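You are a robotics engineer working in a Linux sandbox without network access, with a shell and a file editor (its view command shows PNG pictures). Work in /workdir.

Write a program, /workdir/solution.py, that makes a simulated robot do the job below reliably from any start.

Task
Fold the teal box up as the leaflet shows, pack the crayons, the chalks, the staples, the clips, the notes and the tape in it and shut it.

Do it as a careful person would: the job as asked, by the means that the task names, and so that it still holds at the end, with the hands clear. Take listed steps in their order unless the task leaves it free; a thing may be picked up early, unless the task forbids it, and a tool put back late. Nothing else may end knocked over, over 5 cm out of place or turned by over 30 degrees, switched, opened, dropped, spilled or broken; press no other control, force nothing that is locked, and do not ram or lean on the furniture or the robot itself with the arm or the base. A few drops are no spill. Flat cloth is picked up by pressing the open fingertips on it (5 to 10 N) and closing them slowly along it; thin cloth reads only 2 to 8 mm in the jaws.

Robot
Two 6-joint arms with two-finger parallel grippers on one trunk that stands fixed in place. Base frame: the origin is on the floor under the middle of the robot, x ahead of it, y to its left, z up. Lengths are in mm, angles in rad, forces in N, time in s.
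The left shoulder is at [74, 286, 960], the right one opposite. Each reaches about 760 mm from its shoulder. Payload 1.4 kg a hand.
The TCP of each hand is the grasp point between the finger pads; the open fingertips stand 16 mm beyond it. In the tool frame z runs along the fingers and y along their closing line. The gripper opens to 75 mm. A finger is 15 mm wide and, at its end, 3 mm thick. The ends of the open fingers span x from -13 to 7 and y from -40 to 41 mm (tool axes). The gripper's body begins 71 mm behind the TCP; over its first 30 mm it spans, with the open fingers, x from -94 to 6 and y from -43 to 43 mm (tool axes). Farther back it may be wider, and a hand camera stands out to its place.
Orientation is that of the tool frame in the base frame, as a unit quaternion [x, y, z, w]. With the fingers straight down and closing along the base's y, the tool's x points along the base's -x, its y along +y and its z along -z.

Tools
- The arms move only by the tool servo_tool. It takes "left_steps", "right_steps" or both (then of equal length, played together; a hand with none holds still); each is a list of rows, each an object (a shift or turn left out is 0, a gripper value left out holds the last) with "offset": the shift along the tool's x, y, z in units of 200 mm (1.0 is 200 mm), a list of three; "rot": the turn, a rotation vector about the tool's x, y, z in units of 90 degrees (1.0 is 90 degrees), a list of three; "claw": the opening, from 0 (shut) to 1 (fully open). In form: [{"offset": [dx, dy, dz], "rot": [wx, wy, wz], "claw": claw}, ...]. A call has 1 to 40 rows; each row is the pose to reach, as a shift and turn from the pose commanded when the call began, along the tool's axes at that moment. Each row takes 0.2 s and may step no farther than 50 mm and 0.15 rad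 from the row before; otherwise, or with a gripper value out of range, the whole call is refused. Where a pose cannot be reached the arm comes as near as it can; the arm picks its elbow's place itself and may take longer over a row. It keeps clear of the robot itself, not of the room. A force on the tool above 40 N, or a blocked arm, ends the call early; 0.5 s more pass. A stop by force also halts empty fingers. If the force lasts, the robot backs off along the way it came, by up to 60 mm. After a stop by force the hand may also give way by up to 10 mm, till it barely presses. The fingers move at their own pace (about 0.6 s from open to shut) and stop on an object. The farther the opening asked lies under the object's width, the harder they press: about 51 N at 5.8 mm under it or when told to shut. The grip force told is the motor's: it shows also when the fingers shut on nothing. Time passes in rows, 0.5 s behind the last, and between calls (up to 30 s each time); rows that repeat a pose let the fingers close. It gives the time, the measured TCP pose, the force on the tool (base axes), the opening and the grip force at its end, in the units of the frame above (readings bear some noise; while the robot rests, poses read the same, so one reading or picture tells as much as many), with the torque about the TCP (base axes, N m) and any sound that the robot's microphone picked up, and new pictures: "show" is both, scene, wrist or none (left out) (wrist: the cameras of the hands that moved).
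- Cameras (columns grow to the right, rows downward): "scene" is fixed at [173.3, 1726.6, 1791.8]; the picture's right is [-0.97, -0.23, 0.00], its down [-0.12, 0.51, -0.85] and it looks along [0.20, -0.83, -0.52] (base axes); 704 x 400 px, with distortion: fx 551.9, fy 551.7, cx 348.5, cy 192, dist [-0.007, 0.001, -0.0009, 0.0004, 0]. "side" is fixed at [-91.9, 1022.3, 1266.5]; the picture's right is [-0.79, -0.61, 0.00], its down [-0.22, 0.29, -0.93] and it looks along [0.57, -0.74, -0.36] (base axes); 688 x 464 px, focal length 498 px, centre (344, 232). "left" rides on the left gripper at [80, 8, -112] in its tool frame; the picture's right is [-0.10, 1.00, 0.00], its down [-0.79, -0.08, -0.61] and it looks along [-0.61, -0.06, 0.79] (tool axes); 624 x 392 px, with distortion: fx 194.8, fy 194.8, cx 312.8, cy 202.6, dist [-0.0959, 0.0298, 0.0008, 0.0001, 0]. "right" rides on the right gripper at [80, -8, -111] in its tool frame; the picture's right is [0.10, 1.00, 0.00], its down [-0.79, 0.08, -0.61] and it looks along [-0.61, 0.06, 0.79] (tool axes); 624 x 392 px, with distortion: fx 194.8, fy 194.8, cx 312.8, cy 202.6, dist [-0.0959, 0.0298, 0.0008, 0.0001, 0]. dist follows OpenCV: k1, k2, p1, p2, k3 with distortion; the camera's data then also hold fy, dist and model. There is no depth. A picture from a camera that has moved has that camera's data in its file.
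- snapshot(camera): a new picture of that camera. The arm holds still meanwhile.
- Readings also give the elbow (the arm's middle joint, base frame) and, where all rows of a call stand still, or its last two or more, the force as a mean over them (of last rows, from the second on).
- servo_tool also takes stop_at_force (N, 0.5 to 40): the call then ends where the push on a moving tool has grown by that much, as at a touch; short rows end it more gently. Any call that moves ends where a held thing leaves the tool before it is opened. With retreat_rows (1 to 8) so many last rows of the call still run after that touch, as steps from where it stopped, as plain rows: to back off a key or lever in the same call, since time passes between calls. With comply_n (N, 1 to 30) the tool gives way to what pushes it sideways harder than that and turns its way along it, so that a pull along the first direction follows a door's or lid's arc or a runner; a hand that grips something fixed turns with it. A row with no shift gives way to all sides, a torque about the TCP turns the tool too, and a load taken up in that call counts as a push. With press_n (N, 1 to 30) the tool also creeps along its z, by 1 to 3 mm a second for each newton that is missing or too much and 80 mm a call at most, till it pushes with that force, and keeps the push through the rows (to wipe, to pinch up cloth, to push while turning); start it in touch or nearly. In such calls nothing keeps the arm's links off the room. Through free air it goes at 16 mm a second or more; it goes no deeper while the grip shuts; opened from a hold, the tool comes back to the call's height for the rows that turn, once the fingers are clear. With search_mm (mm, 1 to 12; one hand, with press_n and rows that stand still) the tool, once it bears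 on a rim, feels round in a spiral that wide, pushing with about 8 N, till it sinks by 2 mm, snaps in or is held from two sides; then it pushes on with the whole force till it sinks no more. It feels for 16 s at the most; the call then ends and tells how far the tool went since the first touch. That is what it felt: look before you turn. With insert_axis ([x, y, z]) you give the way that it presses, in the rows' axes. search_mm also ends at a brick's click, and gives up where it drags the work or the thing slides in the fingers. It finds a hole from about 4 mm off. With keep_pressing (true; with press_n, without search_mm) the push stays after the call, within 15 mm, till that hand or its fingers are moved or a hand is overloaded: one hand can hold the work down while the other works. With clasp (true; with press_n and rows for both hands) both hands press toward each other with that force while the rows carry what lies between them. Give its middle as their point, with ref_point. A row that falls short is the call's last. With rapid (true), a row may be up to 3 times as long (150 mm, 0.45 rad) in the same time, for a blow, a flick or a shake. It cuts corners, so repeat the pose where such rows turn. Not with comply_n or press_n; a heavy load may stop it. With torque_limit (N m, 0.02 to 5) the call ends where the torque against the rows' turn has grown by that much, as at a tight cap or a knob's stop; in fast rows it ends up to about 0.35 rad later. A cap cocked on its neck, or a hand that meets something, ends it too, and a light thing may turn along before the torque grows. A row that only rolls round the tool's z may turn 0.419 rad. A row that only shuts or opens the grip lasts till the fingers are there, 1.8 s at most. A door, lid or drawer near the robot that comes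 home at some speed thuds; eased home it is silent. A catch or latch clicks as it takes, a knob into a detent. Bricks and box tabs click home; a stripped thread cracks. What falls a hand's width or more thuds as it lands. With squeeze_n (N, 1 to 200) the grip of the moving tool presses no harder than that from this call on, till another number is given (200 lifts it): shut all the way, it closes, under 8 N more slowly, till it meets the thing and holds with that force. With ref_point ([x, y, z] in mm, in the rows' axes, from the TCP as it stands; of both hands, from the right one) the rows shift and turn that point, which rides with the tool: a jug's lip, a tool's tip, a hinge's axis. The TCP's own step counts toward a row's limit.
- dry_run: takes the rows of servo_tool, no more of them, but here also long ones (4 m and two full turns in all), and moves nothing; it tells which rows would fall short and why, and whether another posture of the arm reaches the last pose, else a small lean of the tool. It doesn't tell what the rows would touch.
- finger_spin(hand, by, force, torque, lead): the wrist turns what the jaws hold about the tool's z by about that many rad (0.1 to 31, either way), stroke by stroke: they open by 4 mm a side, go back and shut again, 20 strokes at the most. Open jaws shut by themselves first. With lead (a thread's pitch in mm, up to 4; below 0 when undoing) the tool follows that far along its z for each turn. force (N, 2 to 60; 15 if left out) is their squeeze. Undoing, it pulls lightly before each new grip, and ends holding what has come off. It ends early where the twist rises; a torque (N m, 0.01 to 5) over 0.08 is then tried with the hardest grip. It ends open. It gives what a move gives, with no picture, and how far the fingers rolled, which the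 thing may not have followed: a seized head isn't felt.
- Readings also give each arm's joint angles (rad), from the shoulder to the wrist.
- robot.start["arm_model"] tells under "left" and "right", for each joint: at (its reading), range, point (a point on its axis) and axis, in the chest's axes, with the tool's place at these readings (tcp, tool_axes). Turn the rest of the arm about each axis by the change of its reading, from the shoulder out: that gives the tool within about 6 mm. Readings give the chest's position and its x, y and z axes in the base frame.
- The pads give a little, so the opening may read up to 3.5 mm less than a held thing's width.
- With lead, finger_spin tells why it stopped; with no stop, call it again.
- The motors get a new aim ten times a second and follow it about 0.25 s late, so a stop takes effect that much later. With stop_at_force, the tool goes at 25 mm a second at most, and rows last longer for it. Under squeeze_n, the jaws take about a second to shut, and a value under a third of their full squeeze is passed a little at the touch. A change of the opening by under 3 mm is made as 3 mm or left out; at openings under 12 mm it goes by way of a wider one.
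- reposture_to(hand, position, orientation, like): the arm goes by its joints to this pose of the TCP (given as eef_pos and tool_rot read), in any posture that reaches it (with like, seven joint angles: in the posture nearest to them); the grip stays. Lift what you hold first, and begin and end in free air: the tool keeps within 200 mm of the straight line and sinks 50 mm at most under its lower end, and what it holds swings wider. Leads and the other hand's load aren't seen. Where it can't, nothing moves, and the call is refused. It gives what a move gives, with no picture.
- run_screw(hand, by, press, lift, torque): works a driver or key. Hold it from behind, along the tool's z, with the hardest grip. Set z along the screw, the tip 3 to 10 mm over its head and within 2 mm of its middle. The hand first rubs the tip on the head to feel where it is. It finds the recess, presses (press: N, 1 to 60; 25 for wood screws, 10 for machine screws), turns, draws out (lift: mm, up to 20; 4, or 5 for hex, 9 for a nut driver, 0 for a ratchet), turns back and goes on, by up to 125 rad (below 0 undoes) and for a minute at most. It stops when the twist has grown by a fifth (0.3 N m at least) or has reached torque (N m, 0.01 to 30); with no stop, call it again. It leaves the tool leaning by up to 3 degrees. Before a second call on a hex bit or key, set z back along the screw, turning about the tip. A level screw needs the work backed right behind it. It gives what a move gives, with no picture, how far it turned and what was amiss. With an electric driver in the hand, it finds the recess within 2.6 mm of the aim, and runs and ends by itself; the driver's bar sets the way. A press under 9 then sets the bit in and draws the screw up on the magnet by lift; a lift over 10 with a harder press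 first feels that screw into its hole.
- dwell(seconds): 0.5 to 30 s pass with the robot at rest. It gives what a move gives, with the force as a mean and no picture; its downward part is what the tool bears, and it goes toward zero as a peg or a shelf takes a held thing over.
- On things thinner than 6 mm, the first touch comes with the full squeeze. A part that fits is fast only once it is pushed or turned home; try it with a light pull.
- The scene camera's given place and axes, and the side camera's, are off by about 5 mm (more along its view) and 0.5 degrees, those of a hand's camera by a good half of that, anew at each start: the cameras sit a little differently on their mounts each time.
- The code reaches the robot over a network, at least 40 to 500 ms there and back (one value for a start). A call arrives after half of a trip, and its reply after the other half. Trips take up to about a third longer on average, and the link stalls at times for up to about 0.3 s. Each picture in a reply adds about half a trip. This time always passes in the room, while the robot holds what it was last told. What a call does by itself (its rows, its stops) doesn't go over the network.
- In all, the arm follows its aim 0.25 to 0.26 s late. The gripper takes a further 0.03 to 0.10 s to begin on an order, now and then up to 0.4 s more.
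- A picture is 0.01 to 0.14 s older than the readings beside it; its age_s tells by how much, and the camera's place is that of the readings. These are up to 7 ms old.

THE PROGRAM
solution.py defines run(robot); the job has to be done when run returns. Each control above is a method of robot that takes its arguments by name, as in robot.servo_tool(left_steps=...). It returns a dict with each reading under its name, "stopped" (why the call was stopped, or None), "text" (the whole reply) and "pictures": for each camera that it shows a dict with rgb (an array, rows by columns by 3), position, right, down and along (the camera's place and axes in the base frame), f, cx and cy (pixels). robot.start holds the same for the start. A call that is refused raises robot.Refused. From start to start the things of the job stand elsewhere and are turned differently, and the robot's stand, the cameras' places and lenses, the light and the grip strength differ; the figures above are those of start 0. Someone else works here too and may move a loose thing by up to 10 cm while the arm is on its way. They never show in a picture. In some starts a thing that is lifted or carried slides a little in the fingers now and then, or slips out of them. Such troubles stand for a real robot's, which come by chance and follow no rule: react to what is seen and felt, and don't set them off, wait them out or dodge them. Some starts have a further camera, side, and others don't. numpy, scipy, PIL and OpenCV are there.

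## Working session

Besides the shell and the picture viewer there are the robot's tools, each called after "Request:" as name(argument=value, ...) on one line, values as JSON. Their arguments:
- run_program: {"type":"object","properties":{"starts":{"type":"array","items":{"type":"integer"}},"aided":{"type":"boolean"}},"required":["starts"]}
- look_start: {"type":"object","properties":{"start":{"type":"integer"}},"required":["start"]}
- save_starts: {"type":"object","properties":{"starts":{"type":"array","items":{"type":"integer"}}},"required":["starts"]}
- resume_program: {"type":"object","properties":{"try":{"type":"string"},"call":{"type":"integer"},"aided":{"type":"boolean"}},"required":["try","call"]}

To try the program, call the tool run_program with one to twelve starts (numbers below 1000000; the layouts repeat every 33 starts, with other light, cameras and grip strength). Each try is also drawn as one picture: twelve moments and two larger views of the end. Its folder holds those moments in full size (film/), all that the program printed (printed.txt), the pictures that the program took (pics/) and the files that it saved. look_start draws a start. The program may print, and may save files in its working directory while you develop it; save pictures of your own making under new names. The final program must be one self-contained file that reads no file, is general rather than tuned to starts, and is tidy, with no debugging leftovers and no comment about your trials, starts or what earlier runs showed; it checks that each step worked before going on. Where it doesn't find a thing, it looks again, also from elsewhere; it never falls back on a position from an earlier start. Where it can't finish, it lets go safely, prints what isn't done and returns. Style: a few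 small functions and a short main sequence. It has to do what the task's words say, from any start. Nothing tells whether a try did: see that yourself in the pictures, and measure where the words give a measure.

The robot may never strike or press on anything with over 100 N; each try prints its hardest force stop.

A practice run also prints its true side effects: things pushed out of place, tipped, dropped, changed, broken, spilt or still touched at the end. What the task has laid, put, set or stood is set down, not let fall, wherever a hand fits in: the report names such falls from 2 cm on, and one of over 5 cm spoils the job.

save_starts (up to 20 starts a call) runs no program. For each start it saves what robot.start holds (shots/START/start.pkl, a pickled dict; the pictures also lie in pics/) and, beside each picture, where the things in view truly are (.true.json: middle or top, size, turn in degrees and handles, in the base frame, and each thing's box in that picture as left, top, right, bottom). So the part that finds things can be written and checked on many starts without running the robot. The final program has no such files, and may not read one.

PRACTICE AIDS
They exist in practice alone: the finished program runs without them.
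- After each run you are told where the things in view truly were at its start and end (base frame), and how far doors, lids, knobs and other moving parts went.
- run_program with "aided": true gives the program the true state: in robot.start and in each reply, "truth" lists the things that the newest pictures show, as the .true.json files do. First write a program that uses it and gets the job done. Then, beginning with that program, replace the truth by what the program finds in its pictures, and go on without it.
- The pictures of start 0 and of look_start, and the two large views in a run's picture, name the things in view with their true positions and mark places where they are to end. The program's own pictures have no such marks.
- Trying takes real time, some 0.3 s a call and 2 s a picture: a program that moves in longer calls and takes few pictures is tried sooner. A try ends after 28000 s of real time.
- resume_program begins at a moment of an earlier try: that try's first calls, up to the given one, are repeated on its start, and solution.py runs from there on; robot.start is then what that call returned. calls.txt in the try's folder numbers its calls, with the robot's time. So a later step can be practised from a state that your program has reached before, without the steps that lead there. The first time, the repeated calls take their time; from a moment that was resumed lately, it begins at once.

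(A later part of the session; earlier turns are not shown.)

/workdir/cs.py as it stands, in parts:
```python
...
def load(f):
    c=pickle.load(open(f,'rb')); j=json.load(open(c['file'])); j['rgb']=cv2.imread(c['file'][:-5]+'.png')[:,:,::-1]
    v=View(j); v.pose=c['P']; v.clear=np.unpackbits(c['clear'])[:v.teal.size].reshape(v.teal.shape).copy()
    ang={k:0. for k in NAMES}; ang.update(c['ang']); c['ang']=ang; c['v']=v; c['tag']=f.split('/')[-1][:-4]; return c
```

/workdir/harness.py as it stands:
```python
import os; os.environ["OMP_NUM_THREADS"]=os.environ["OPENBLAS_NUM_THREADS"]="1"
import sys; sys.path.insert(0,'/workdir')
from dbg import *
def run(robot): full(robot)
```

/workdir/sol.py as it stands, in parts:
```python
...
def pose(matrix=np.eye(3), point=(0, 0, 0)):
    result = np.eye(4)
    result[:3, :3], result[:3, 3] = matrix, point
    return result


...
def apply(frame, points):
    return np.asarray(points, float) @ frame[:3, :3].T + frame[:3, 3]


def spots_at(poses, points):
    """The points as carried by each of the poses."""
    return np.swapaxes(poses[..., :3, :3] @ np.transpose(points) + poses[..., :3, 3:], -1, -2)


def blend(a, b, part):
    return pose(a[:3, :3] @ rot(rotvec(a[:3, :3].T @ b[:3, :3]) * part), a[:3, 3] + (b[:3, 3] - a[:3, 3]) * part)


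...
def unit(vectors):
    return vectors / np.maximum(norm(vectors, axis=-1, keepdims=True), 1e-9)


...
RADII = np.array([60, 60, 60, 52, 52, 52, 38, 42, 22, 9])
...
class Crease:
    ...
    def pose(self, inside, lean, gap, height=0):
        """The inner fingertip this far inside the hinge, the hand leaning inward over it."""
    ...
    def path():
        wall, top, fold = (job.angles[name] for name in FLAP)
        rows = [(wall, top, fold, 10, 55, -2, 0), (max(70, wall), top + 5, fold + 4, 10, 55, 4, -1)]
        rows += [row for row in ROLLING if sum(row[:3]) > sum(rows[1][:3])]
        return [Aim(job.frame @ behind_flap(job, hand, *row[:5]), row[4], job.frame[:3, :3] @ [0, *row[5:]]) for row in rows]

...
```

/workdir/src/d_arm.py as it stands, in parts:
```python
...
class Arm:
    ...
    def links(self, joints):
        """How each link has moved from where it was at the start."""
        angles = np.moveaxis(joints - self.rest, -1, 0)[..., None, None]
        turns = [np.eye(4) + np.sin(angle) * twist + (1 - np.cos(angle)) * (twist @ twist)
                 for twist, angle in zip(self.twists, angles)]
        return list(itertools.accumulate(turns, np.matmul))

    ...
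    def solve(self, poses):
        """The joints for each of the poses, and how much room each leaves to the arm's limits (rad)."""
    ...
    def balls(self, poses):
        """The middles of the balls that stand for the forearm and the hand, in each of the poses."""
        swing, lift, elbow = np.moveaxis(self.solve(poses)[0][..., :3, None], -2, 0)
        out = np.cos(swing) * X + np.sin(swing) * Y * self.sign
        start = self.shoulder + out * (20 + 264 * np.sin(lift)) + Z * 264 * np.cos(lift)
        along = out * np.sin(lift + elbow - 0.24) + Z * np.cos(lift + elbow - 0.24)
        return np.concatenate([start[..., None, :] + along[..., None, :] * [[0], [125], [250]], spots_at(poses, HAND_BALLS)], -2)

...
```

```bash
cd /workdir; cp harness.py solution.py; cat > dry3.py <<'EOF'
from dbg import *
import re,glob
S=[]
for f in sorted(glob.glob('runs/088*/dry.pkl')):
    out,arms=pickle.load(open(f,'rb'))
    for mover,L,R,text in out:
        m=[(int(a),b) for a,b in re.findall(r'\(row (\d+): ([^;]*)',text)]
        first=min(m) if m else (40,'none')
        if first[0]<=2 or 'other arm' not in first[1] and first[0]<40: continue
        k=first[0]-1.5
        pick=lambda P:blend(P[int(k)],P[min(int(k)+1,38)],.5)
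        S.append((arms,pick(L),pick(R),first[0]<40,mover,[l for l in text.split('\n') if 'short' in l and f'(row {first[0]}:' in l]))
hit=np.array([s[3] for s in S]); print(len(S),hit.sum())
A=np.array([s[0][0].balls(s[1]) for s in S]); B=np.array([s[0][1].balls(s[2]) for s in S])
D=norm(A[:,:,None]-B[:,None],axis=-1)-RADII[:,None]-RADII; d=D.min((1,2))
print('hit',np.percentile(d[hit],[0,5,25,50,75,95,100]),'nohit',np.sort(d[~hit]))
def frames(arm,T):
    q=arm.solve(T)[0]; Ls=arm.links(q); home=arm.home
    F=[]
    for i in (1,2,3,4): # link frames with origin at the next joint's pivot, axes by kinematics
        a=arm.axes[i]; b=arm.axes[i+1] if i>2 else arm.pivots[i+1]-arm.pivots[i]
        b=unit(b-a*(a@b)); F.append(Ls[i]@pose(np.array([b,a,np.cross(b,a)]).T,arm.pivots[i]))
    return np.array(F+[T])
FA=np.array([frames(s[0][0],s[1]) for s in S]); FB=np.array([frames(s[0][1],s[2]) for s in S])
pickle.dump((S,hit,A,B,FA,FB),open('dry3.pkl','wb'))
pair=np.array([np.unravel_index(x.argmin(),x.shape) for x in D]); pair.sort(1)
for p in np.unique(pair[hit],axis=0):
    m=(pair==p).all(1)&hit
    if m.sum()>2: print(p,m.sum(),np.percentile(d[m],[0,50,100]))
a=S[0][0][0]; print(a.pivots,a.axes,a.home,sep='\n')
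EOF
export OMP_NUM_THREADS=1 OPENBLAS_NUM_THREADS=1; python3 dry3.py
```

```text
388 251
hit [-50.  -45.6 -29.1 -10.2   9.7  34.   69.6] nohit [-52.  -52.  -52.  -52.  -52.  -52.  -52.  -52.  -52.  -52.  -51.9 -51.9 -51.9 -51.9 -51.9 -51.9 -51.9 -51.9 -51.9 -51.8 -51.8 -51.8 -51.8 -51.8 -51.8 -51.7 -51.7 -51.7 -51.7 -51.7 -51.6 -51.6 -51.5
 -51.5 -51.4 -51.4 -51.3 -51.3 -51.3 -51.1 -51.  -51.  -51.  -50.9 -50.9 -50.9 -50.9 -50.9 -50.8 -50.7 -50.7 -50.6 -50.4 -50.3 -50.3 -50.1 -50.1 -49.9 -49.9 -49.9 -49.8 -49.7 -49.6 -49.5 -49.4 -49.3
 -49.3 -49.  -49.  -49.  -49.  -48.8 -48.7 -48.6 -48.6 -48.5 -48.5 -48.5 -48.4 -48.4 -48.1 -47.7 -47.7 -47.7 -47.6 -47.5 -47.4 -47.4 -47.4 -47.2 -46.6 -46.4 -46.2 -46.2 -46.1 -46.1 -46.  -45.1 -45.
 -44.9 -44.7 -44.7 -44.6 -44.1 -43.7 -43.3 -43.2 -43.  -43.  -42.7 -42.7 -42.5 -42.5 -42.4 -41.9 -41.7 -41.4 -39.9 -39.9 -39.6 -39.1 -37.9 -36.8 -35.9 -35.6 -34.3 -30.  -29.3 -27.7 -27.5 -26.7 -26.4
 -24.8 -24.2 -20.4 -13.6 -12.6]
[2 2] 3 [-22.    3.1  24.1]
[2 3] 4 [18.  34.  34.4]
[2 5] 5 [ 2.6 10.8 14.5]
[3 5] 14 [-26.5   7.5  69.6]
[3 6] 16 [-49.9 -12.8  34. ]
[3 7] 3 [ 2.2 10.  34. ]
[4 5] 42 [-49.8 -20.   33.9]
[4 6] 5 [-37.8 -23.9   9.8]
[4 7] 12 [-29.9 -11.1  61.4]
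[5 5] 61 [-50.  -13.6  41.7]
[5 6] 11 [-45.2 -17.7  17.7]
[5 7] 35 [-41.9 -10.   34. ]
[5 8] 8 [-48.2  -7.4  57.9]
[6 6] 3 [-49.4 -20.6 -13.4]
[6 7] 8 [-46.  -13.8  15.5]
[7 7] 3 [-43.2 -37.6 -14.9]
[7 9] 3 [-25.8 -23.8  15.7]
[[  60.   300.   919.1]
 [  78.1  291.4  960. ]
 [ 105.3  278.4 1222.3]
 [ 330.4  171.5 1261.5]
 [ 366.4  154.4 1187.7]
 [ 330.8  171.  1152.2]]
[[ 0.   0.  -1. ]
 [ 0.4  0.9  0. ]
 [ 0.4  0.9  0. ]
 [ 0.4  0.9  0. ]
 [ 0.9 -0.4  0. ]
 [-0.   0.   1. ]]
[[  -1.     0.     0.   287. ]
 [   0.     1.    -0.   169.8]
 [  -0.    -0.    -1.  1005.1]
 [   0.     0.     0.     1. ]]
```

```bash
cd /workdir; cat > dry4.py <<'EOF'
from dbg import *
S,hit,A,B,FA,FB=pickle.load(open('dry3.pkl','rb'))
# frames: 0 upper(origin shoulder, x along), 1 fore(origin elbow), 2 wrist1 (origin j4 pivot), 3 wrist2, 4 tips
for k in range(4): print(k,[np.round(apply(inv(F[0,k]),[F[0,k+1][:3,3]])[0]) for F in (FA,FB)],[np.round(inv(F[0,4])@F[0,k],1)[:3].tolist() for F in (FA,FB)] if k==3 else '')
ysign=np.sign(FA[0,0][:3,1]@np.cross(Z,FA[0,1][:3,3]-FA[0,0][:3,3])),np.sign(FB[0,0][:3,1]@np.cross(Z,FB[0,1][:3,3]-FB[0,0][:3,3])); print(ysign)
EOF
python3 dry4.py; python3 - <<'EOF'
import pickle,sys
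sys.path.insert(0,'/workdir')
from dbg import *
S,hit,A,B,FA,FB=pickle.load(open('/workdir/dry3.pkl','rb'))
import collections,re
print(collections.Counter((s[4],tuple(l.split()[0] for l in s[5])) for s in S if s[3]))
EOF
```

```text
0 [array([264.,  -0.,  -0.]), array([264.,   0.,   0.])] 
1 [array([252.,   0.,   0.]), array([252.,  -0.,  -0.])] 
2 [array([ 39.,   0., -74.]), array([-39.,  -0.,  74.])] 
3 [array([-182.,  -32.,   43.]), array([182.,  26., -42.])] [[[0.0, 0.2, 1.0, -37.1], [-0.0, 1.0, -0.2, 39.0], [-1.0, -0.0, 0.0, -182.4]], [[-0.0, -0.3, -1.0, -31.8], [-0.0, 1.0, -0.3, -37.6], [1.0, -0.0, -0.0, -182.3]]]
(np.float64(1.0), np.float64(1.0))
Counter({('right', ('right',)): 126, ('left', ('left',)): 125})
```

```bash
cd /workdir; cat > dry4.py <<'EOF'
from dbg import *
S,hit,A,B,_,_=pickle.load(open('dry3.pkl','rb'))
def frames(arm,T):
    sw,li,el,wr=arm.solve(T)[0][:4]; out=np.cos(sw)*X+np.sin(sw)*Y*arm.sign; side=np.cross(Z,out); p=arm.shoulder+20*out; F=[]
    for ang,ln in ((li,264),(li+el-.2402,252.2),(li+el+wr,74)):
        d=out*np.sin(ang)+Z*np.cos(ang); p=p+ln*d; F.append(pose(np.array([np.cross(side,d),side,d]).T,p))
    return np.array(F+[T])
FA=np.array([frames(s[0][0],s[1]) for s in S]); FB=np.array([frames(s[0][1],s[2]) for s in S])
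print((inv(FA[0,3])@FA[0,2])[:3,3])
def fit(init,prior=25):
    link=np.array([b[0] for b in init]); p0=np.array([b[1:] for b in init],float)
    def D(p):
        p=p.reshape(-1,4); a=carried2(FA[:,link],p[:,:3]); b=carried2(FB[:,link],p[:,:3])
        return norm(a[:,:,None]-b[:,None],axis=-1)-p[:,3,None]-p[:,3]
    def res(p):
        d=D(p).min((1,2)); return np.r_[np.where(hit,d,np.minimum(d,0))/4,(p-p0.ravel())/prior]
    r=least_squares(res,p0.ravel(),loss='soft_l1',max_nfev=40); DD=D(r.x); d=DD.min((1,2))
    print('hit',np.percentile(d[hit],[0,5,25,50,75,95,100]),'nohit',np.sort(d[~hit])[:8])
    cnt=np.bincount(np.array([np.unravel_index(x.argmin(),x.shape) for x in DD[hit]]).ravel(),minlength=len(link))
    for l,p,c in zip(link,r.x.reshape(-1,4),cnt): print(l,p.round(),c)
    return [(l,*p) for l,p in zip(link,r.x.reshape(-1,4))],d
carried2=lambda F,p:np.einsum('nkij,kj->nki',F[...,:3,:3],p)+F[...,:3,3]
init=[(0,0,0,0,50),(1,0,0,-160,45),(1,0,0,-80,45),(1,0,0,0,50),(2,0,0,0,45),(2,-55,0,0,45),(3,-44,0,-140,48),(3,-44,0,-95,48),(3,70,0,-130,20),(3,-35,0,-60,30),(3,0,0,-15,10)]
if __name__=='__main__':
    b,d=fit(init); pickle.dump(b,open('dry4.pkl','wb'))
    for i in np.argsort(-d*hit)[:5]: print(d[i],S[i][5][0][-150:-40])
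EOF
time python3 dry4.py
```

```text
[ -44.     0.  -182.4]
hit [-28.3  -8.7  -3.4   0.3   3.8  16.1  60.7] nohit [-15.   -9.2  -6.1  -6.1  -5.7  -3.6  -2.5  -2.4]
0 [-1.  1.  0. 48.] 1
1 [  -2.   -2. -163.   22.] 1
1 [ 23.   7. -54.  28.] 7
1 [-8. -1.  4. 47.] 34
2 [ -4.  -1. -52.  44.] 39
2 [-74.  -1.   1.  32.] 233
3 [-82. -45. -78.  19.] 85
3 [ -46.    2. -152.   31.] 48
3 [  85.   -1. -143.   11.] 26
3 [-44.  20. -23.   8.] 15
3 [29. 61.  1. 14.] 13
60.674655876027316 2, 33, 34, 35, 36, 37, 38, 39 (row 9: the arm would meet the other arm; short by 7.0 mm and 0.0 rad; another p
56.620922774550024 , 33, 34, 35, 36, 37, 38, 39 (row 11: the arm would meet the other arm; short by 4.0 mm and 0.0 rad; another p
53.66082676391474 2, 33, 34, 35, 36, 37, 38, 39 (row 8: the arm would meet the other arm; short by 6.0 mm and 0.0 rad; another p
42.03568181902635 , 33, 34, 35, 36, 37, 38, 39 (row 26: the arm would meet the other arm; short by 5.0 mm and 0.0 rad; another p
38.89020815051205 , 33, 34, 35, 36, 37, 38, 39 (row 25: the arm would meet the other arm; short by 4.0 mm and 0.0 rad; another p
real	0m25.265s
user	0m18.628s
sys	0m5.233s
```

```bash
cd /workdir; cat > dry5.py <<'EOF'
from dry4 import *
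init=[(0,0,0,0,48),(1,0,0,-160,30),(1,0,0,-70,35),(1,0,0,0,45),(2,0,0,-50,42),(2,-74,0,0,32),(2,20,0,0,32),(3,-44,0,-145,32),(3,85,0,-140,14),(3,45,0,-120,14),
 (3,-80,35,-85,19),(3,-80,-35,-85,19),(3,-5,35,-85,19),(3,-5,-35,-85,19),(3,0,42,-8,10),(3,0,-42,-8,10),(3,-30,45,-40,12),(3,-30,-45,-40,12)]
b,d=fit(init,15); pickle.dump(b,open('dry5.pkl','wb'))
for i in np.argsort(-d*hit)[:6]:
    a,bb=(FA[i],FB[i]); print(d[i].round(),S[i][4],(inv(a[3])@bb[3])[:3,3],(inv(bb[3])@a[3])[:3,3],(inv(a[2])@bb[2])[:3,3],(inv(bb[2])@a[2])[:3,3])
EOF
time python3 dry5.py
```

```text
[ -44.     0.  -182.4]
hit [-15.8  -6.5  -2.4   0.3   2.6   8.4  16. ] nohit [-4.6 -4.4 -4.2 -3.5 -3.1 -2.  -2.  -1.7]
0 [ 1. -1. -0. 49.] 1
1 [  -3.    1. -163.   24.] 1
1 [ 17.   7. -59.  28.] 4
1 [-4.  2.  4. 45.] 5
2 [ -6.  -1. -65.  47.] 48
2 [-72.  -1.  -1.  32.] 220
2 [ 7. -1.  4. 24.] 2
3 [ -47.   -2. -168.   32.] 44
3 [  88.   -1. -145.   10.] 21
3 [  29.    4. -142.    7.] 5
3 [-81.  50. -88.  15.] 45
3 [-90. -51. -80.  10.] 42
3 [ -9.  37. -84.   8.] 3
3 [ 27. -61. -81.   1.] 11
3 [21. 41. -6.  7.] 8
3 [ -3. -42.   2.  15.] 16
3 [-33.  28. -30.   7.] 9
3 [-36. -16. -31.   8.] 17
16.0 left [155.8  -9.2  52.3] [-151.3   64.7    1.1] [ 132.  -185.5   65. ] [-231.9  -36.8   30.9]
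15.0 right [ -70.1 -108.4  -29.8] [-98.8  17.   86.7] [-140.1  -65.4   32. ] [-17.5 155.   24.3]
14.0 left [-220.8  -30.   -83.7] [-201.7   84.4   94. ] [-125.6  -96.9  -65.3] [-56.4 141.5  78.9]
13.0 right [-113.8 -130.7  -91.4] [-76.6 169.3  61.8] [-147.5  -25.1  -40.7] [ 17.4 147.9  43.2]
12.0 right [-139.2   50.3  -20.6] [ -83.2 -121.6   25.2] [-151.2  -24.9   17.8] [-22.5 147.4  39.6]
12.0 right [106.8 -70.5  15. ] [-123.9   23.8  -25.9] [ -51.6 -101.2   69.8] [-81.8  99.4 -34.5]
real	1m10.304s
user	0m47.098s
sys	0m15.748s
```

```bash
cd /workdir; cat > dry6.py <<'EOF'
from dry4 import *
balls=np.array([(1,0,0,-80,36),(1,0,0,0,46),(2,-6,0,-55,46),(2,-72,0,0,33),(3,-46,0,-165,35),(3,-44,0,-112,32),(3,87,0,-142,14),(3,-85,50,-85,15),(3,-85,-50,-85,15),
 (1,0,0,-170,30),(3,0,48,-83,12),(3,0,-48,-83,12),(3,35,0,-135,14),(3,-30,0,-35,32),(3,0,0,-5,30)],float)
link=balls[:,0].astype(int)
for n in (9,15):
    a,b=(carried2(F[:,link[:n]],balls[:n,1:4]) for F in (FA,FB)); d=(norm(a[:,:,None]-b[:,None],axis=-1)-balls[:n,4,None]-balls[:n,4]).min((1,2))
    print(n,'hit',np.percentile(d[hit],[0,5,25,50,75,95,99,100]),'nohit',np.sort(d[~hit])[:8])
T,B,y,s,texts=pickle.load(open('dry_all.pkl','rb')); arms=S[0][0]
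F=np.array([frames(arms[0 if t.startswith('left') or (not t.startswith('right') and k>0) else 1],t_) for t,t_,k in zip(texts,T,np.array([1 if (x in ('left',1,1.0)) else -1 for x in s]))]); print(set(s) if len(set(s))<5 else s[:5],len(y),y.sum())
P=carried2(F[:,link],balls[:,1:4])
def clear(p,R=balls[:,4]): return np.hypot(np.maximum(P[...,0]-p[0],0),np.maximum(np.maximum(p[1]-P[...,2],P[...,2]-p[2]),0))-R
r=minimize(lambda p:np.logaddexp(0,np.where(y,1,-1)*(clear(p).min(1)-p[3])/4).sum(),[140,800,860,10],method='Nelder-Mead'); c=clear(r.x).min(1)-r.x[3]
print(r.x,((c<0)!=y).sum(),np.sort(c[y])[::-1][:12],np.sort(c[~y])[:12])
c=clear([140,800,860]).min(1); print([(m,int(((c>m)&y).sum()),int(((c<=m)&~y).sum())) for m in (0,10,20,30,40,50,60)])
old=np.minimum(*[np.array([1e3]*len(y))]*2); x,_,z=np.moveaxis(spots_at(T,HAND_BALLS),-1,0); c=(np.hypot(np.maximum(x-140,0),np.maximum(abs(z-830)-30,0))-np.maximum(RADII[3:],37)).min(1)
print([(m,int(((c>m)&y).sum()),int(((c<=m)&~y).sum())) for m in (0,10,20,30,40,50,60)])
EOF
python3 dry6.py
```

```text
[ -44.     0.  -182.4]
9 hit [-33.4 -15.3  -6.8  -2.3   2.7  12.8  40.3  50.8] nohit [-40.4 -31.5 -30.9 -18.3 -14.9 -14.3 -11.9 -11.1]
15 hit [-48.5 -32.1 -15.5  -6.2  -1.4   6.4   9.9  11.8] nohit [-55.1 -43.5 -42.3 -40.7 -40.4 -39.1 -34.6 -33.5]
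{np.float64(1.0), np.float64(-1.0)} 889 203
[138.  818.6 838.7  28.3] 42 [34.2 26.1 16.2 15.5 10.9  9.2  6.2  5.2  5.1  3.9  3.4  2.8] [-32.4 -24.6 -21.9 -18.5 -17.2 -11.5  -6.3  -5.7  -4.5  -4.3  -3.7  -2.3]
[(0, 86, 3), (10, 50, 9), (20, 22, 24), (30, 5, 62), (40, 1, 117), (50, 1, 170), (60, 0, 212)]
[(0, 68, 17), (10, 46, 37), (20, 27, 65), (30, 11, 110), (40, 3, 156), (50, 2, 207), (60, 0, 262)]
```

```bash
cd /workdir; ls; wc -l src/*.py
```

```text
__pycache__
b1.pkl
b1.py
b1a.py
b2.py
bench.py
cache.py
cal1.pkl
cal1.py
cal2.py
cases
cases.py
col.py
cs.py
dbg.py
dry1.py
dry2.py
dry3.pkl
dry3.py
dry4.pkl
dry4.py
dry5.pkl
dry5.py
dry6.py
dry_all.pkl
dv.py
ed.py
ex_ear.py
feas.py
harness.py
kin.py
kin0.py
kp.py
lay.py
lay2.py
lg.py
mis.py
mk.py
mock.py
mockall.py
mont.py
outl.pkl
outl.py
pics
plan.py
runs
sh.py
shots
sol.py
solution.py
src
src_083
src_085
src_086
src_old
start0
t1.py
tc.py
tmap.py
up.py
v
wrong.py
xl.py
   99 src/a_geom.py
   83 src/b_view.py
  206 src/c_box.py
   55 src/c_things.py
  268 src/d_arm.py
  211 src/e_look.py
   60 src/e_map.py
  214 src/f_plan.py
  114 src/g_fold.py
  184 src/h_tray.py
  112 src/i_pack.py
   96 src/j_lid.py
   72 src/k_main.py
    6 src/z_dev.py
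 1780 total
```

```bash
cd /workdir; cat src/a_geom.py src/d_arm.py
```

```text
"""Fold a mailer box up from its flat blank, pack six things in it and shut it.

Lengths are in mm, forces in N and angles in degrees (joints in rad).  The box frame lies on the table under the
middle of the box's floor, with y toward the lid.  The hands' cameras measure the box before and after each step.
"""
import collections
import contextlib
import itertools

import cv2
import numpy as np
from numpy.linalg import inv, norm
from scipy.ndimage import map_coordinates
from scipy.optimize import least_squares, minimize
from scipy.spatial import ConvexHull
from scipy.spatial.transform import Rotation

X, Y, Z = np.eye(3)
TABLE = 740.0


class Failed(Exception):
    """A step did not work, even when tried again."""


class Stopped(Exception):
    """A move ended early."""


def require(done, trouble):
    if not done:
        raise Failed(trouble)


# ---------------------------------------------------------------- geometry

def rot(vector):
    return cv2.Rodrigues(np.asarray(vector, float))[0]


def rotvec(matrix):
    return Rotation.from_matrix(matrix).as_rotvec()


def pose(matrix=np.eye(3), point=(0, 0, 0)):
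    result = np.eye(4)
    result[:3, :3], result[:3, 3] = matrix, point
    return result


def shift(x, y, z):
    return pose(point=(x, y, z))


def turn(axis, angle, about=(0, 0, 0)):
    matrix = rot(np.multiply(axis, np.radians(angle)))
    return pose(matrix, about - matrix @ about)


def apply(frame, points):
    return np.asarray(points, float) @ frame[:3, :3].T + frame[:3, 3]


def spots_at(poses, points):
    """The points as carried by each of the poses."""
    return np.swapaxes(poses[..., :3, :3] @ np.transpose(points) + poses[..., :3, 3:], -1, -2)


def blend(a, b, part):
    return pose(a[:3, :3] @ rot(rotvec(a[:3, :3].T @ b[:3, :3]) * part), a[:3, 3] + (b[:3, 3] - a[:3, 3]) * part)


def apart(a, b):
    """The distance and the angle between two poses."""
    return norm(a[:3, 3] - b[:3, 3]), np.degrees(norm(rotvec(a[:3, :3].T @ b[:3, :3])))


def on_table(x, y, yaw):
    return shift(x, y, TABLE) @ turn(Z, yaw)


def heading(vector):
    return np.degrees(np.arctan2(vector[1], vector[0]))


def place_of(frame):
    return np.array([frame[0, 3], frame[1, 3], heading(frame[:, 0])])


def wrap(angle):
    return (angle + 180) % 360 - 180


def cos_sin(angle):
    return np.cos(np.radians(angle)), np.sin(np.radians(angle))


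def unit(vectors):
    return vectors / np.maximum(norm(vectors, axis=-1, keepdims=True), 1e-9)
# ---------------------------------------------------------------- the arms

JOINTS = [0, 1, 3, 4, 5, 6]
STIFFNESS = np.array([80, 80, 80, 10, 10, 10]) * 1e3         # N mm per rad
STICTION = np.array([4.5, 13, 10, 9, 7.5, 7.5]) / 1e3        # rad by which a joint trails its command
PLATFORM_FRONT, PLATFORM_LEVELS = 140, (845, 905)             # what the arms stand on
FINGER_END, JAWS = 16.0, 75.0
FINGER_OUTLINE = np.array([(-27.1, 0, -28), (-6.8, 0, -2), (5.2, 0, 0), (5.2, 3.1, 0), (5, 5.6, -14), (5, 8.7, -30)])
FINGER = np.array([(x, y, z) for xs, ys, z in (((-7, 5), (0, 3), 0), ((-70, 6), (0, 20), -76)) for x in xs for y in ys])
BODY = np.array(list(itertools.product((-94, 8), (-45, 45), (-74, -150))))
CAMERA = np.array(list(itertools.product((55, 105), (-30, 30), (-111, -151))))
HAND_BALLS = np.array([(-44, 0, -185), (-10, 0, -115), (-60, 0, -115), (80, 0, -130), (-30, 0, -70), (-12, 0, -35), (0, 0, -8)])
RADII = np.array([60, 60, 60, 52, 52, 52, 38, 42, 22, 9])
CUBE = np.array(list(itertools.product((-1, 1), repeat=3)))

Aim = collections.namedtuple('Aim', 'pose gap push', defaults=(None, None, (0, 0, 0)))


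def hand_parts(gap):
    """The corners of the fingers, the gripper's body and the camera, in the frame of the fingertips."""
    return [(FINGER + Y * gap / 2) * [1, side, 1] for side in (1, -1)] + [BODY, CAMERA]


def pointing(point, yaw, pitch=0, roll=0):
    """The fingertips at a point, pointing down and by pitch toward yaw."""
    return pose(Rotation.from_euler('ZYZ', [yaw, 180 - pitch, roll], degrees=True).as_matrix(), point)


class Arm:
    """One arm: its kinematics, what was learnt of its errors and what it was last told.  Poses are the fingertips'."""

    def __init__(self, start, name):
        model = start['arm_model'][name]
        chest = np.round(start['chest position'], -1)
        self.name = name
        self.axes, self.pivots = unit(np.array(model['axis'])[JOINTS]), np.array(model['point'])[JOINTS] + chest
        self.twists = [np.vstack([np.c_[np.cross(np.eye(3), axis), np.cross(pivot, axis)], np.zeros(4)])
                       for axis, pivot in zip(self.axes, self.pivots)]
        self.sign = np.sign(self.axes[0, 2])
        self.rest = np.array(model['at'])[JOINTS]
        self.low, self.high = np.array(model['range'])[JOINTS].T
        tool = Rotation.from_matrix(np.array(model['tool_axes']).T).as_matrix()
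        self.home = pose(tool, model['tcp'] + chest) @ shift(0, 0, FINGER_END)
        self.shoulder = np.r_[self.pivots[0, :2], self.pivots[1, 2]]
        self.offsets = np.zeros(6)
        self.gap, self.load = JAWS, None
        self.note(start)
        self.restart(start)
        self.lens = View(start['pictures'][name])
        self.mount = inv(self.command @ shift(0, 0, FINGER_END)) @ self.lens.pose
        self.hide_hand(self.lens)

    def note(self, reply):
        self.read = np.array(reply[self.name + '_joint angles'])[JOINTS]
        self.opening = reply[self.name + '_opening']
        self.force = np.array(reply[self.name + '_wrist_force'])

    def restart(self, reply):
        """Go on from the measured pose, as the robot does after a stop."""
        self.command = pose(Rotation.from_quat(reply[self.name + '_tool_rot']).as_matrix(), reply[self.name + '_eef_pos'])
        self.joints, self.lead, self.push = self.read, np.zeros(6), np.zeros(3)
        self.goal = self.tip()

    def links(self, joints):
        """How each link has moved from where it was at the start."""
        angles = np.moveaxis(joints - self.rest, -1, 0)[..., None, None]
        turns = [np.eye(4) + np.sin(angle) * twist + (1 - np.cos(angle)) * (twist @ twist)
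                 for twist, angle in zip(self.twists, angles)]
        return list(itertools.accumulate(turns, np.matmul))

    def tip(self, joints=None):
        return self.links((self.read if joints is None else joints) + self.offsets)[-1] @ self.home

    def solve(self, poses):
        """The joints for each of the poses, and how much room each leaves to the arm's limits (rad)."""
        sign, upper, fore, bend = self.sign, 264.0, 252.2, 0.2402
        across, along = poses[..., :3, 0], poses[..., :3, 2]
        wrist = poses[..., :3, 3] - 44 * across - (166.4 + FINGER_END) * along - self.shoulder
        out = unit(wrist * [1, 1, 0])
        slope = np.arctan2((along * out).sum(-1), along[..., 2]) % (2 * np.pi)
        normal = out * np.cos(slope)[..., None] - Z * np.sin(slope)[..., None]
        radius = norm(wrist[..., :2], axis=-1) - 20 - 74 * np.sin(slope)
        height = wrist[..., 2] - 74 * np.cos(slope)
        stretch = (radius ** 2 + height ** 2 - upper ** 2 - fore ** 2) / (2 * upper * fore)
        elbow = np.arccos(np.clip(stretch, -1, 1))
        lift = np.arctan2(radius, height) - np.arctan2(fore * np.sin(elbow), upper + fore * np.cos(elbow))
        roll = np.arctan2((across * np.cross(along, normal)).sum(-1), (across * normal).sum(-1))
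        joints = np.stack([sign * np.arctan2(out[..., 1], out[..., 0]), lift, elbow + bend, slope - lift - elbow - bend,
                           np.arccos(sign * (along * np.cross(Z, out)).sum(-1)), sign * roll], -1) - self.offsets
        room = np.minimum(joints - self.low, self.high - joints).min(-1)
        return joints, np.minimum(room, 2 * (0.98 - stretch))

    def told(self, poses, down):
        """Where the fingertips are told to go, so that they bear down with this force in each of the poses."""
        joints = self.solve(poses)[0]
        return self.tip(joints + self.give(joints, -down * Z)) if down else poses

    def room(self, poses, down=0):
        """The room that each pose leaves to the arm's limits and, when it bears down, to the platform."""
        x, _, z = np.moveaxis(spots_at(self.told(poses, down), HAND_BALLS), -1, 0)
        free = np.hypot(np.maximum(x - PLATFORM_FRONT, 0), np.maximum(abs(z - 830) - 30, 0)) - np.maximum(RADII[3:], 37)
        return np.minimum(self.solve(poses)[1], (free.min(-1) - 32) / 100)

    def balls(self, poses):
        """The middles of the balls that stand for the forearm and the hand, in each of the poses."""
        swing, lift, elbow = np.moveaxis(self.solve(poses)[0][..., :3, None], -2, 0)
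        out = np.cos(swing) * X + np.sin(swing) * Y * self.sign
        start = self.shoulder + out * (20 + 264 * np.sin(lift)) + Z * 264 * np.cos(lift)
        along = out * np.sin(lift + elbow - 0.24) + Z * np.cos(lift + elbow - 0.24)
        return np.concatenate([start[..., None, :] + along[..., None, :] * [[0], [125], [250]], spots_at(poses, HAND_BALLS)], -2)

    def nearest(self, target):
        """The joints for a pose, the hand leaning and rolling just as much as it takes to get there."""
        leans = np.radians(np.r_[0:70:0.25, 0:-50:-0.25])
        poses = np.repeat(target[None], len(leans), 0)
        side = unit(np.cross(target[:3, 3] - self.shoulder, Z))
        poses[:, :3, :3] = Rotation.from_rotvec(np.outer(leans, side)).as_matrix() @ target[:3, :3]
        for _ in range(2):
            roll = self.solve(poses)[0][:, 5]
            excess = (roll - np.clip(roll, self.low[5] + 0.04, self.high[5] - 0.04)) * self.sign
            poses[:, :3, :3] = poses[:, :3, :3] @ Rotation.from_rotvec(np.outer(-excess, Z)).as_matrix()
        joints, room = self.solve(poses)
        return np.clip(joints[np.argmin(abs(leans) + 1e3 * np.maximum(0.02 - room, 0))], self.low, self.high)

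    def line(self, aims, step):
        """Rows of joints, gap and push that go straight from aim to aim, by step mm at a time."""
        rows = []
        for target, gap, push in aims:
            target, push = self.goal if target is None else target, np.array(push, float)
            self.gap = self.gap if gap is None else gap
            distance, angle = apart(self.goal, target)
            count = int(np.ceil(max(distance / step, angle / min(7, 0.6 * step), norm(push - self.push) / 3, 1)))
            rows += [(self.nearest(blend(self.goal, target, part)), self.gap, self.push + (push - self.push) * part)
                     for part in np.arange(1, count + 1) / count]
            self.goal, self.push = target, push
        return rows

    def swing(self, target, gap=None):
        """Rows that go to a pose joint by joint, never lower than at either end."""
        ends = np.array([self.nearest(self.goal), self.nearest(target)])
        self.goal, self.push, self.gap = self.tip(ends[1]), np.zeros(3), self.gap if gap is None else gap
        heights = [self.tip(joints)[2, 3] for joints in ends]
        count = int(np.ceil(max(apart(self.tip(ends[0]), self.goal)[0] / 35, np.ptp(ends, axis=0).max() / 0.11, 1)))
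        rows = []
        for part in np.arange(1, count + 1) / count:
            joints = ends[0] + (ends[1] - ends[0]) * part
            sag = heights[0] + (heights[1] - heights[0]) * part - self.tip(joints)[2, 3]
            rows.append((self.nearest(shift(0, 0, sag) @ self.tip(joints)) if sag > 1 else joints, self.gap, self.push))
        return rows

    def give(self, joints, push):
        """How far the soft joints give under a push, short of where the robot would take the arm for blocked."""
        links = self.links(joints)
        point = links[-1][..., :3, :] @ self.home[:, 3]
        slopes = np.stack([np.cross(link[..., :3, :3] @ axis, point - link[..., :3, :] @ np.r_[pivot, 1])
                           for link, axis, pivot in zip(links, self.axes, self.pivots)], -2)
        bend = slopes @ push / STIFFNESS
        return bend * np.minimum(1, 101 / np.maximum(norm(bend[..., None, :] @ slopes, axis=-1), 1))

    def order(self, joints, push):
        """The pose to command so that the soft joints come to these angles and press with this force."""
        self.lead = np.clip(self.lead + 3 * (joints - self.joints), -STICTION, STICTION)
        self.joints = joints
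        asked = joints + self.lead + self.give(joints, push)
        return self.links(np.clip(asked, self.low + 0.006, self.high - 0.006))[-1] @ self.home @ shift(0, 0, -FINGER_END)

    def strained(self, aim):
        """Where the fingertips are with this aim, and where they are told to go so as to push."""
        joints = self.nearest(aim.pose)
        return self.tip(joints), self.tip(joints + self.give(joints, aim.push))

    def hide_hand(self, view):
        for corners in hand_parts(self.opening)[:3]:
            view.hide(view.project(apply(inv(self.mount), corners)))

    def view(self, picture):
        """The hand camera's picture, placed by the corrected kinematics and with the robot itself masked."""
        view = View(picture)
        view.pose = self.tip() @ self.mount
        self.hide_hand(view)
        pixels = np.argwhere(view.clear[::8, ::8])[:, ::-1] * 8
        for height in (level for level in PLATFORM_LEVELS if level < view.pose[2, 3]):
            for x, y in pixels[view.on_plane(pixels, height)[:, 0] < PLATFORM_FRONT]:
                view.clear[max(y - 6, 0):y + 7, max(x - 6, 0):x + 7] = 0
        return view

    def fit_mount(self, views):
        """Correct the camera's place on the hand by where the open fingers show in these pictures."""
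        dark = -np.mean([view.rgb.max(2) for view in views], 0)
        corners = FINGER_OUTLINE + Y * self.opening / 2
        pieces = [(a + (b - a) * part, unit(b - a)) for a, b in zip(corners, corners[1:])
                  for part in (np.linspace(0.15, 0.85, 6) if norm(b - a) > 5 else [0.5])]
        points, along = (np.vstack([part, part * [1, -1, 1]]) for part in map(np.array, zip(*pieces)))
        points, along, change = apply(inv(self.mount), points), along @ self.mount[:3, :3], np.zeros(3)
        outward = np.cross(unit(points), along) * np.repeat([-1, 1], len(pieces))[:, None]
        for reach in (12, 8, 4, 2):
            pixels, normals = views[0].outline(points - change, along, outward)
            edges, fall = find_edges(dark, pixels, normals, reach)
            change = settle(lambda x: ((views[0].project(points - x) - edges) * normals).sum(1)[fall > 6],
                            change, np.full(3, 4.0), reach / 8)[0]
        self.mount = self.mount @ shift(*change)


class Rig:
    """Both arms, moved through the robot's calls."""

    def __init__(self, robot):
        self.robot = robot
        self.left, self.right = self.arms = [Arm(robot.start, name) for name in ('left', 'right')]
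        self.clicks = 0

    def note(self, reply):
        self.clicks += reply['text'].count('click')
        for arm in self.arms:
            arm.note(reply)

    def other(self, arm):
        return self.right if arm is self.left else self.left

    def play(self, tracks, **options):
        """Play each arm's rows together."""
        count = max(map(len, tracks.values()))
        orders, last = [], {arm: arm.command for arm in tracks}
        for index in range(count):
            rows = {arm: rows[min(index, len(rows) - 1)] for arm, rows in tracks.items()}
            ahead = {arm: arm.order(joints, push) for arm, (joints, _, push) in rows.items()}
            pieces = 1 + int(max(max(np.divide(apart(last[arm], ahead[arm]), (48, 8.2))) for arm in tracks))
            orders += [{arm: (blend(last[arm], ahead[arm], (k + 1) / pieces), rows[arm][1]) for arm in tracks}
                       for k in range(pieces)]
            last = ahead
        for index in range(0, len(orders), 40):
            batch, steps = orders[index:index + 40], {}
            for arm in tracks:
                moves = [(inv(arm.command) @ order[arm][0], order[arm][1]) for order in batch]
                steps[arm.name + '_steps'] = [
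                    {'offset': list(move[:3, 3] / 200), 'rot': list(rotvec(move[:3, :3]) / (np.pi / 2)),
                     'claw': float(np.clip(gap / JAWS, 0, 1))} for move, gap in moves]
                arm.command = batch[-1][arm][0]
            reply = self.robot.servo_tool(**steps, **options)
            self.note(reply)
            stopped = 'now the measured one' in reply['text']
            for arm in self.arms if stopped else ():
                arm.restart(reply)
            if stopped or 'out of reach' in reply['text']:
                raise Stopped

    def anchor(self, arm):
        """Tell the arm its whole pose anew: after a stop it is not known exactly what it aims at."""
        self.note(self.robot.reposture_to(
            hand=arm.name, position=list(arm.command[:3, 3]), like=list(np.insert(arm.read, 2, 0)),
            orientation=list(Rotation.from_matrix(arm.command[:3, :3]).as_quat())))

    def move(self, arm, aims, step=25, **options):
        self.play({arm: arm.line(aims, step)}, **options)

    def wait(self, seconds):
        self.note(self.robot.dwell(seconds=seconds))

    def picture(self, arm):
        """What a hand's camera sees once the arm has come to rest."""
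        self.wait(0.5)
        view, other = arm.view(self.robot.snapshot(camera=arm.name)['pictures'][arm.name]), self.other(arm)
        parts = [apply(other.tip(), corners) for corners in hand_parts(other.opening)]
        parts += [middle + radius * 0.9 * CUBE for middle, radius in zip(other.balls(other.tip()), RADII[:5])]
        for corners in (apply(inv(view.pose), corners) for corners in parts):
            if corners[:, 2].min() > 10:
                view.hide(view.project(corners))
        return view
```

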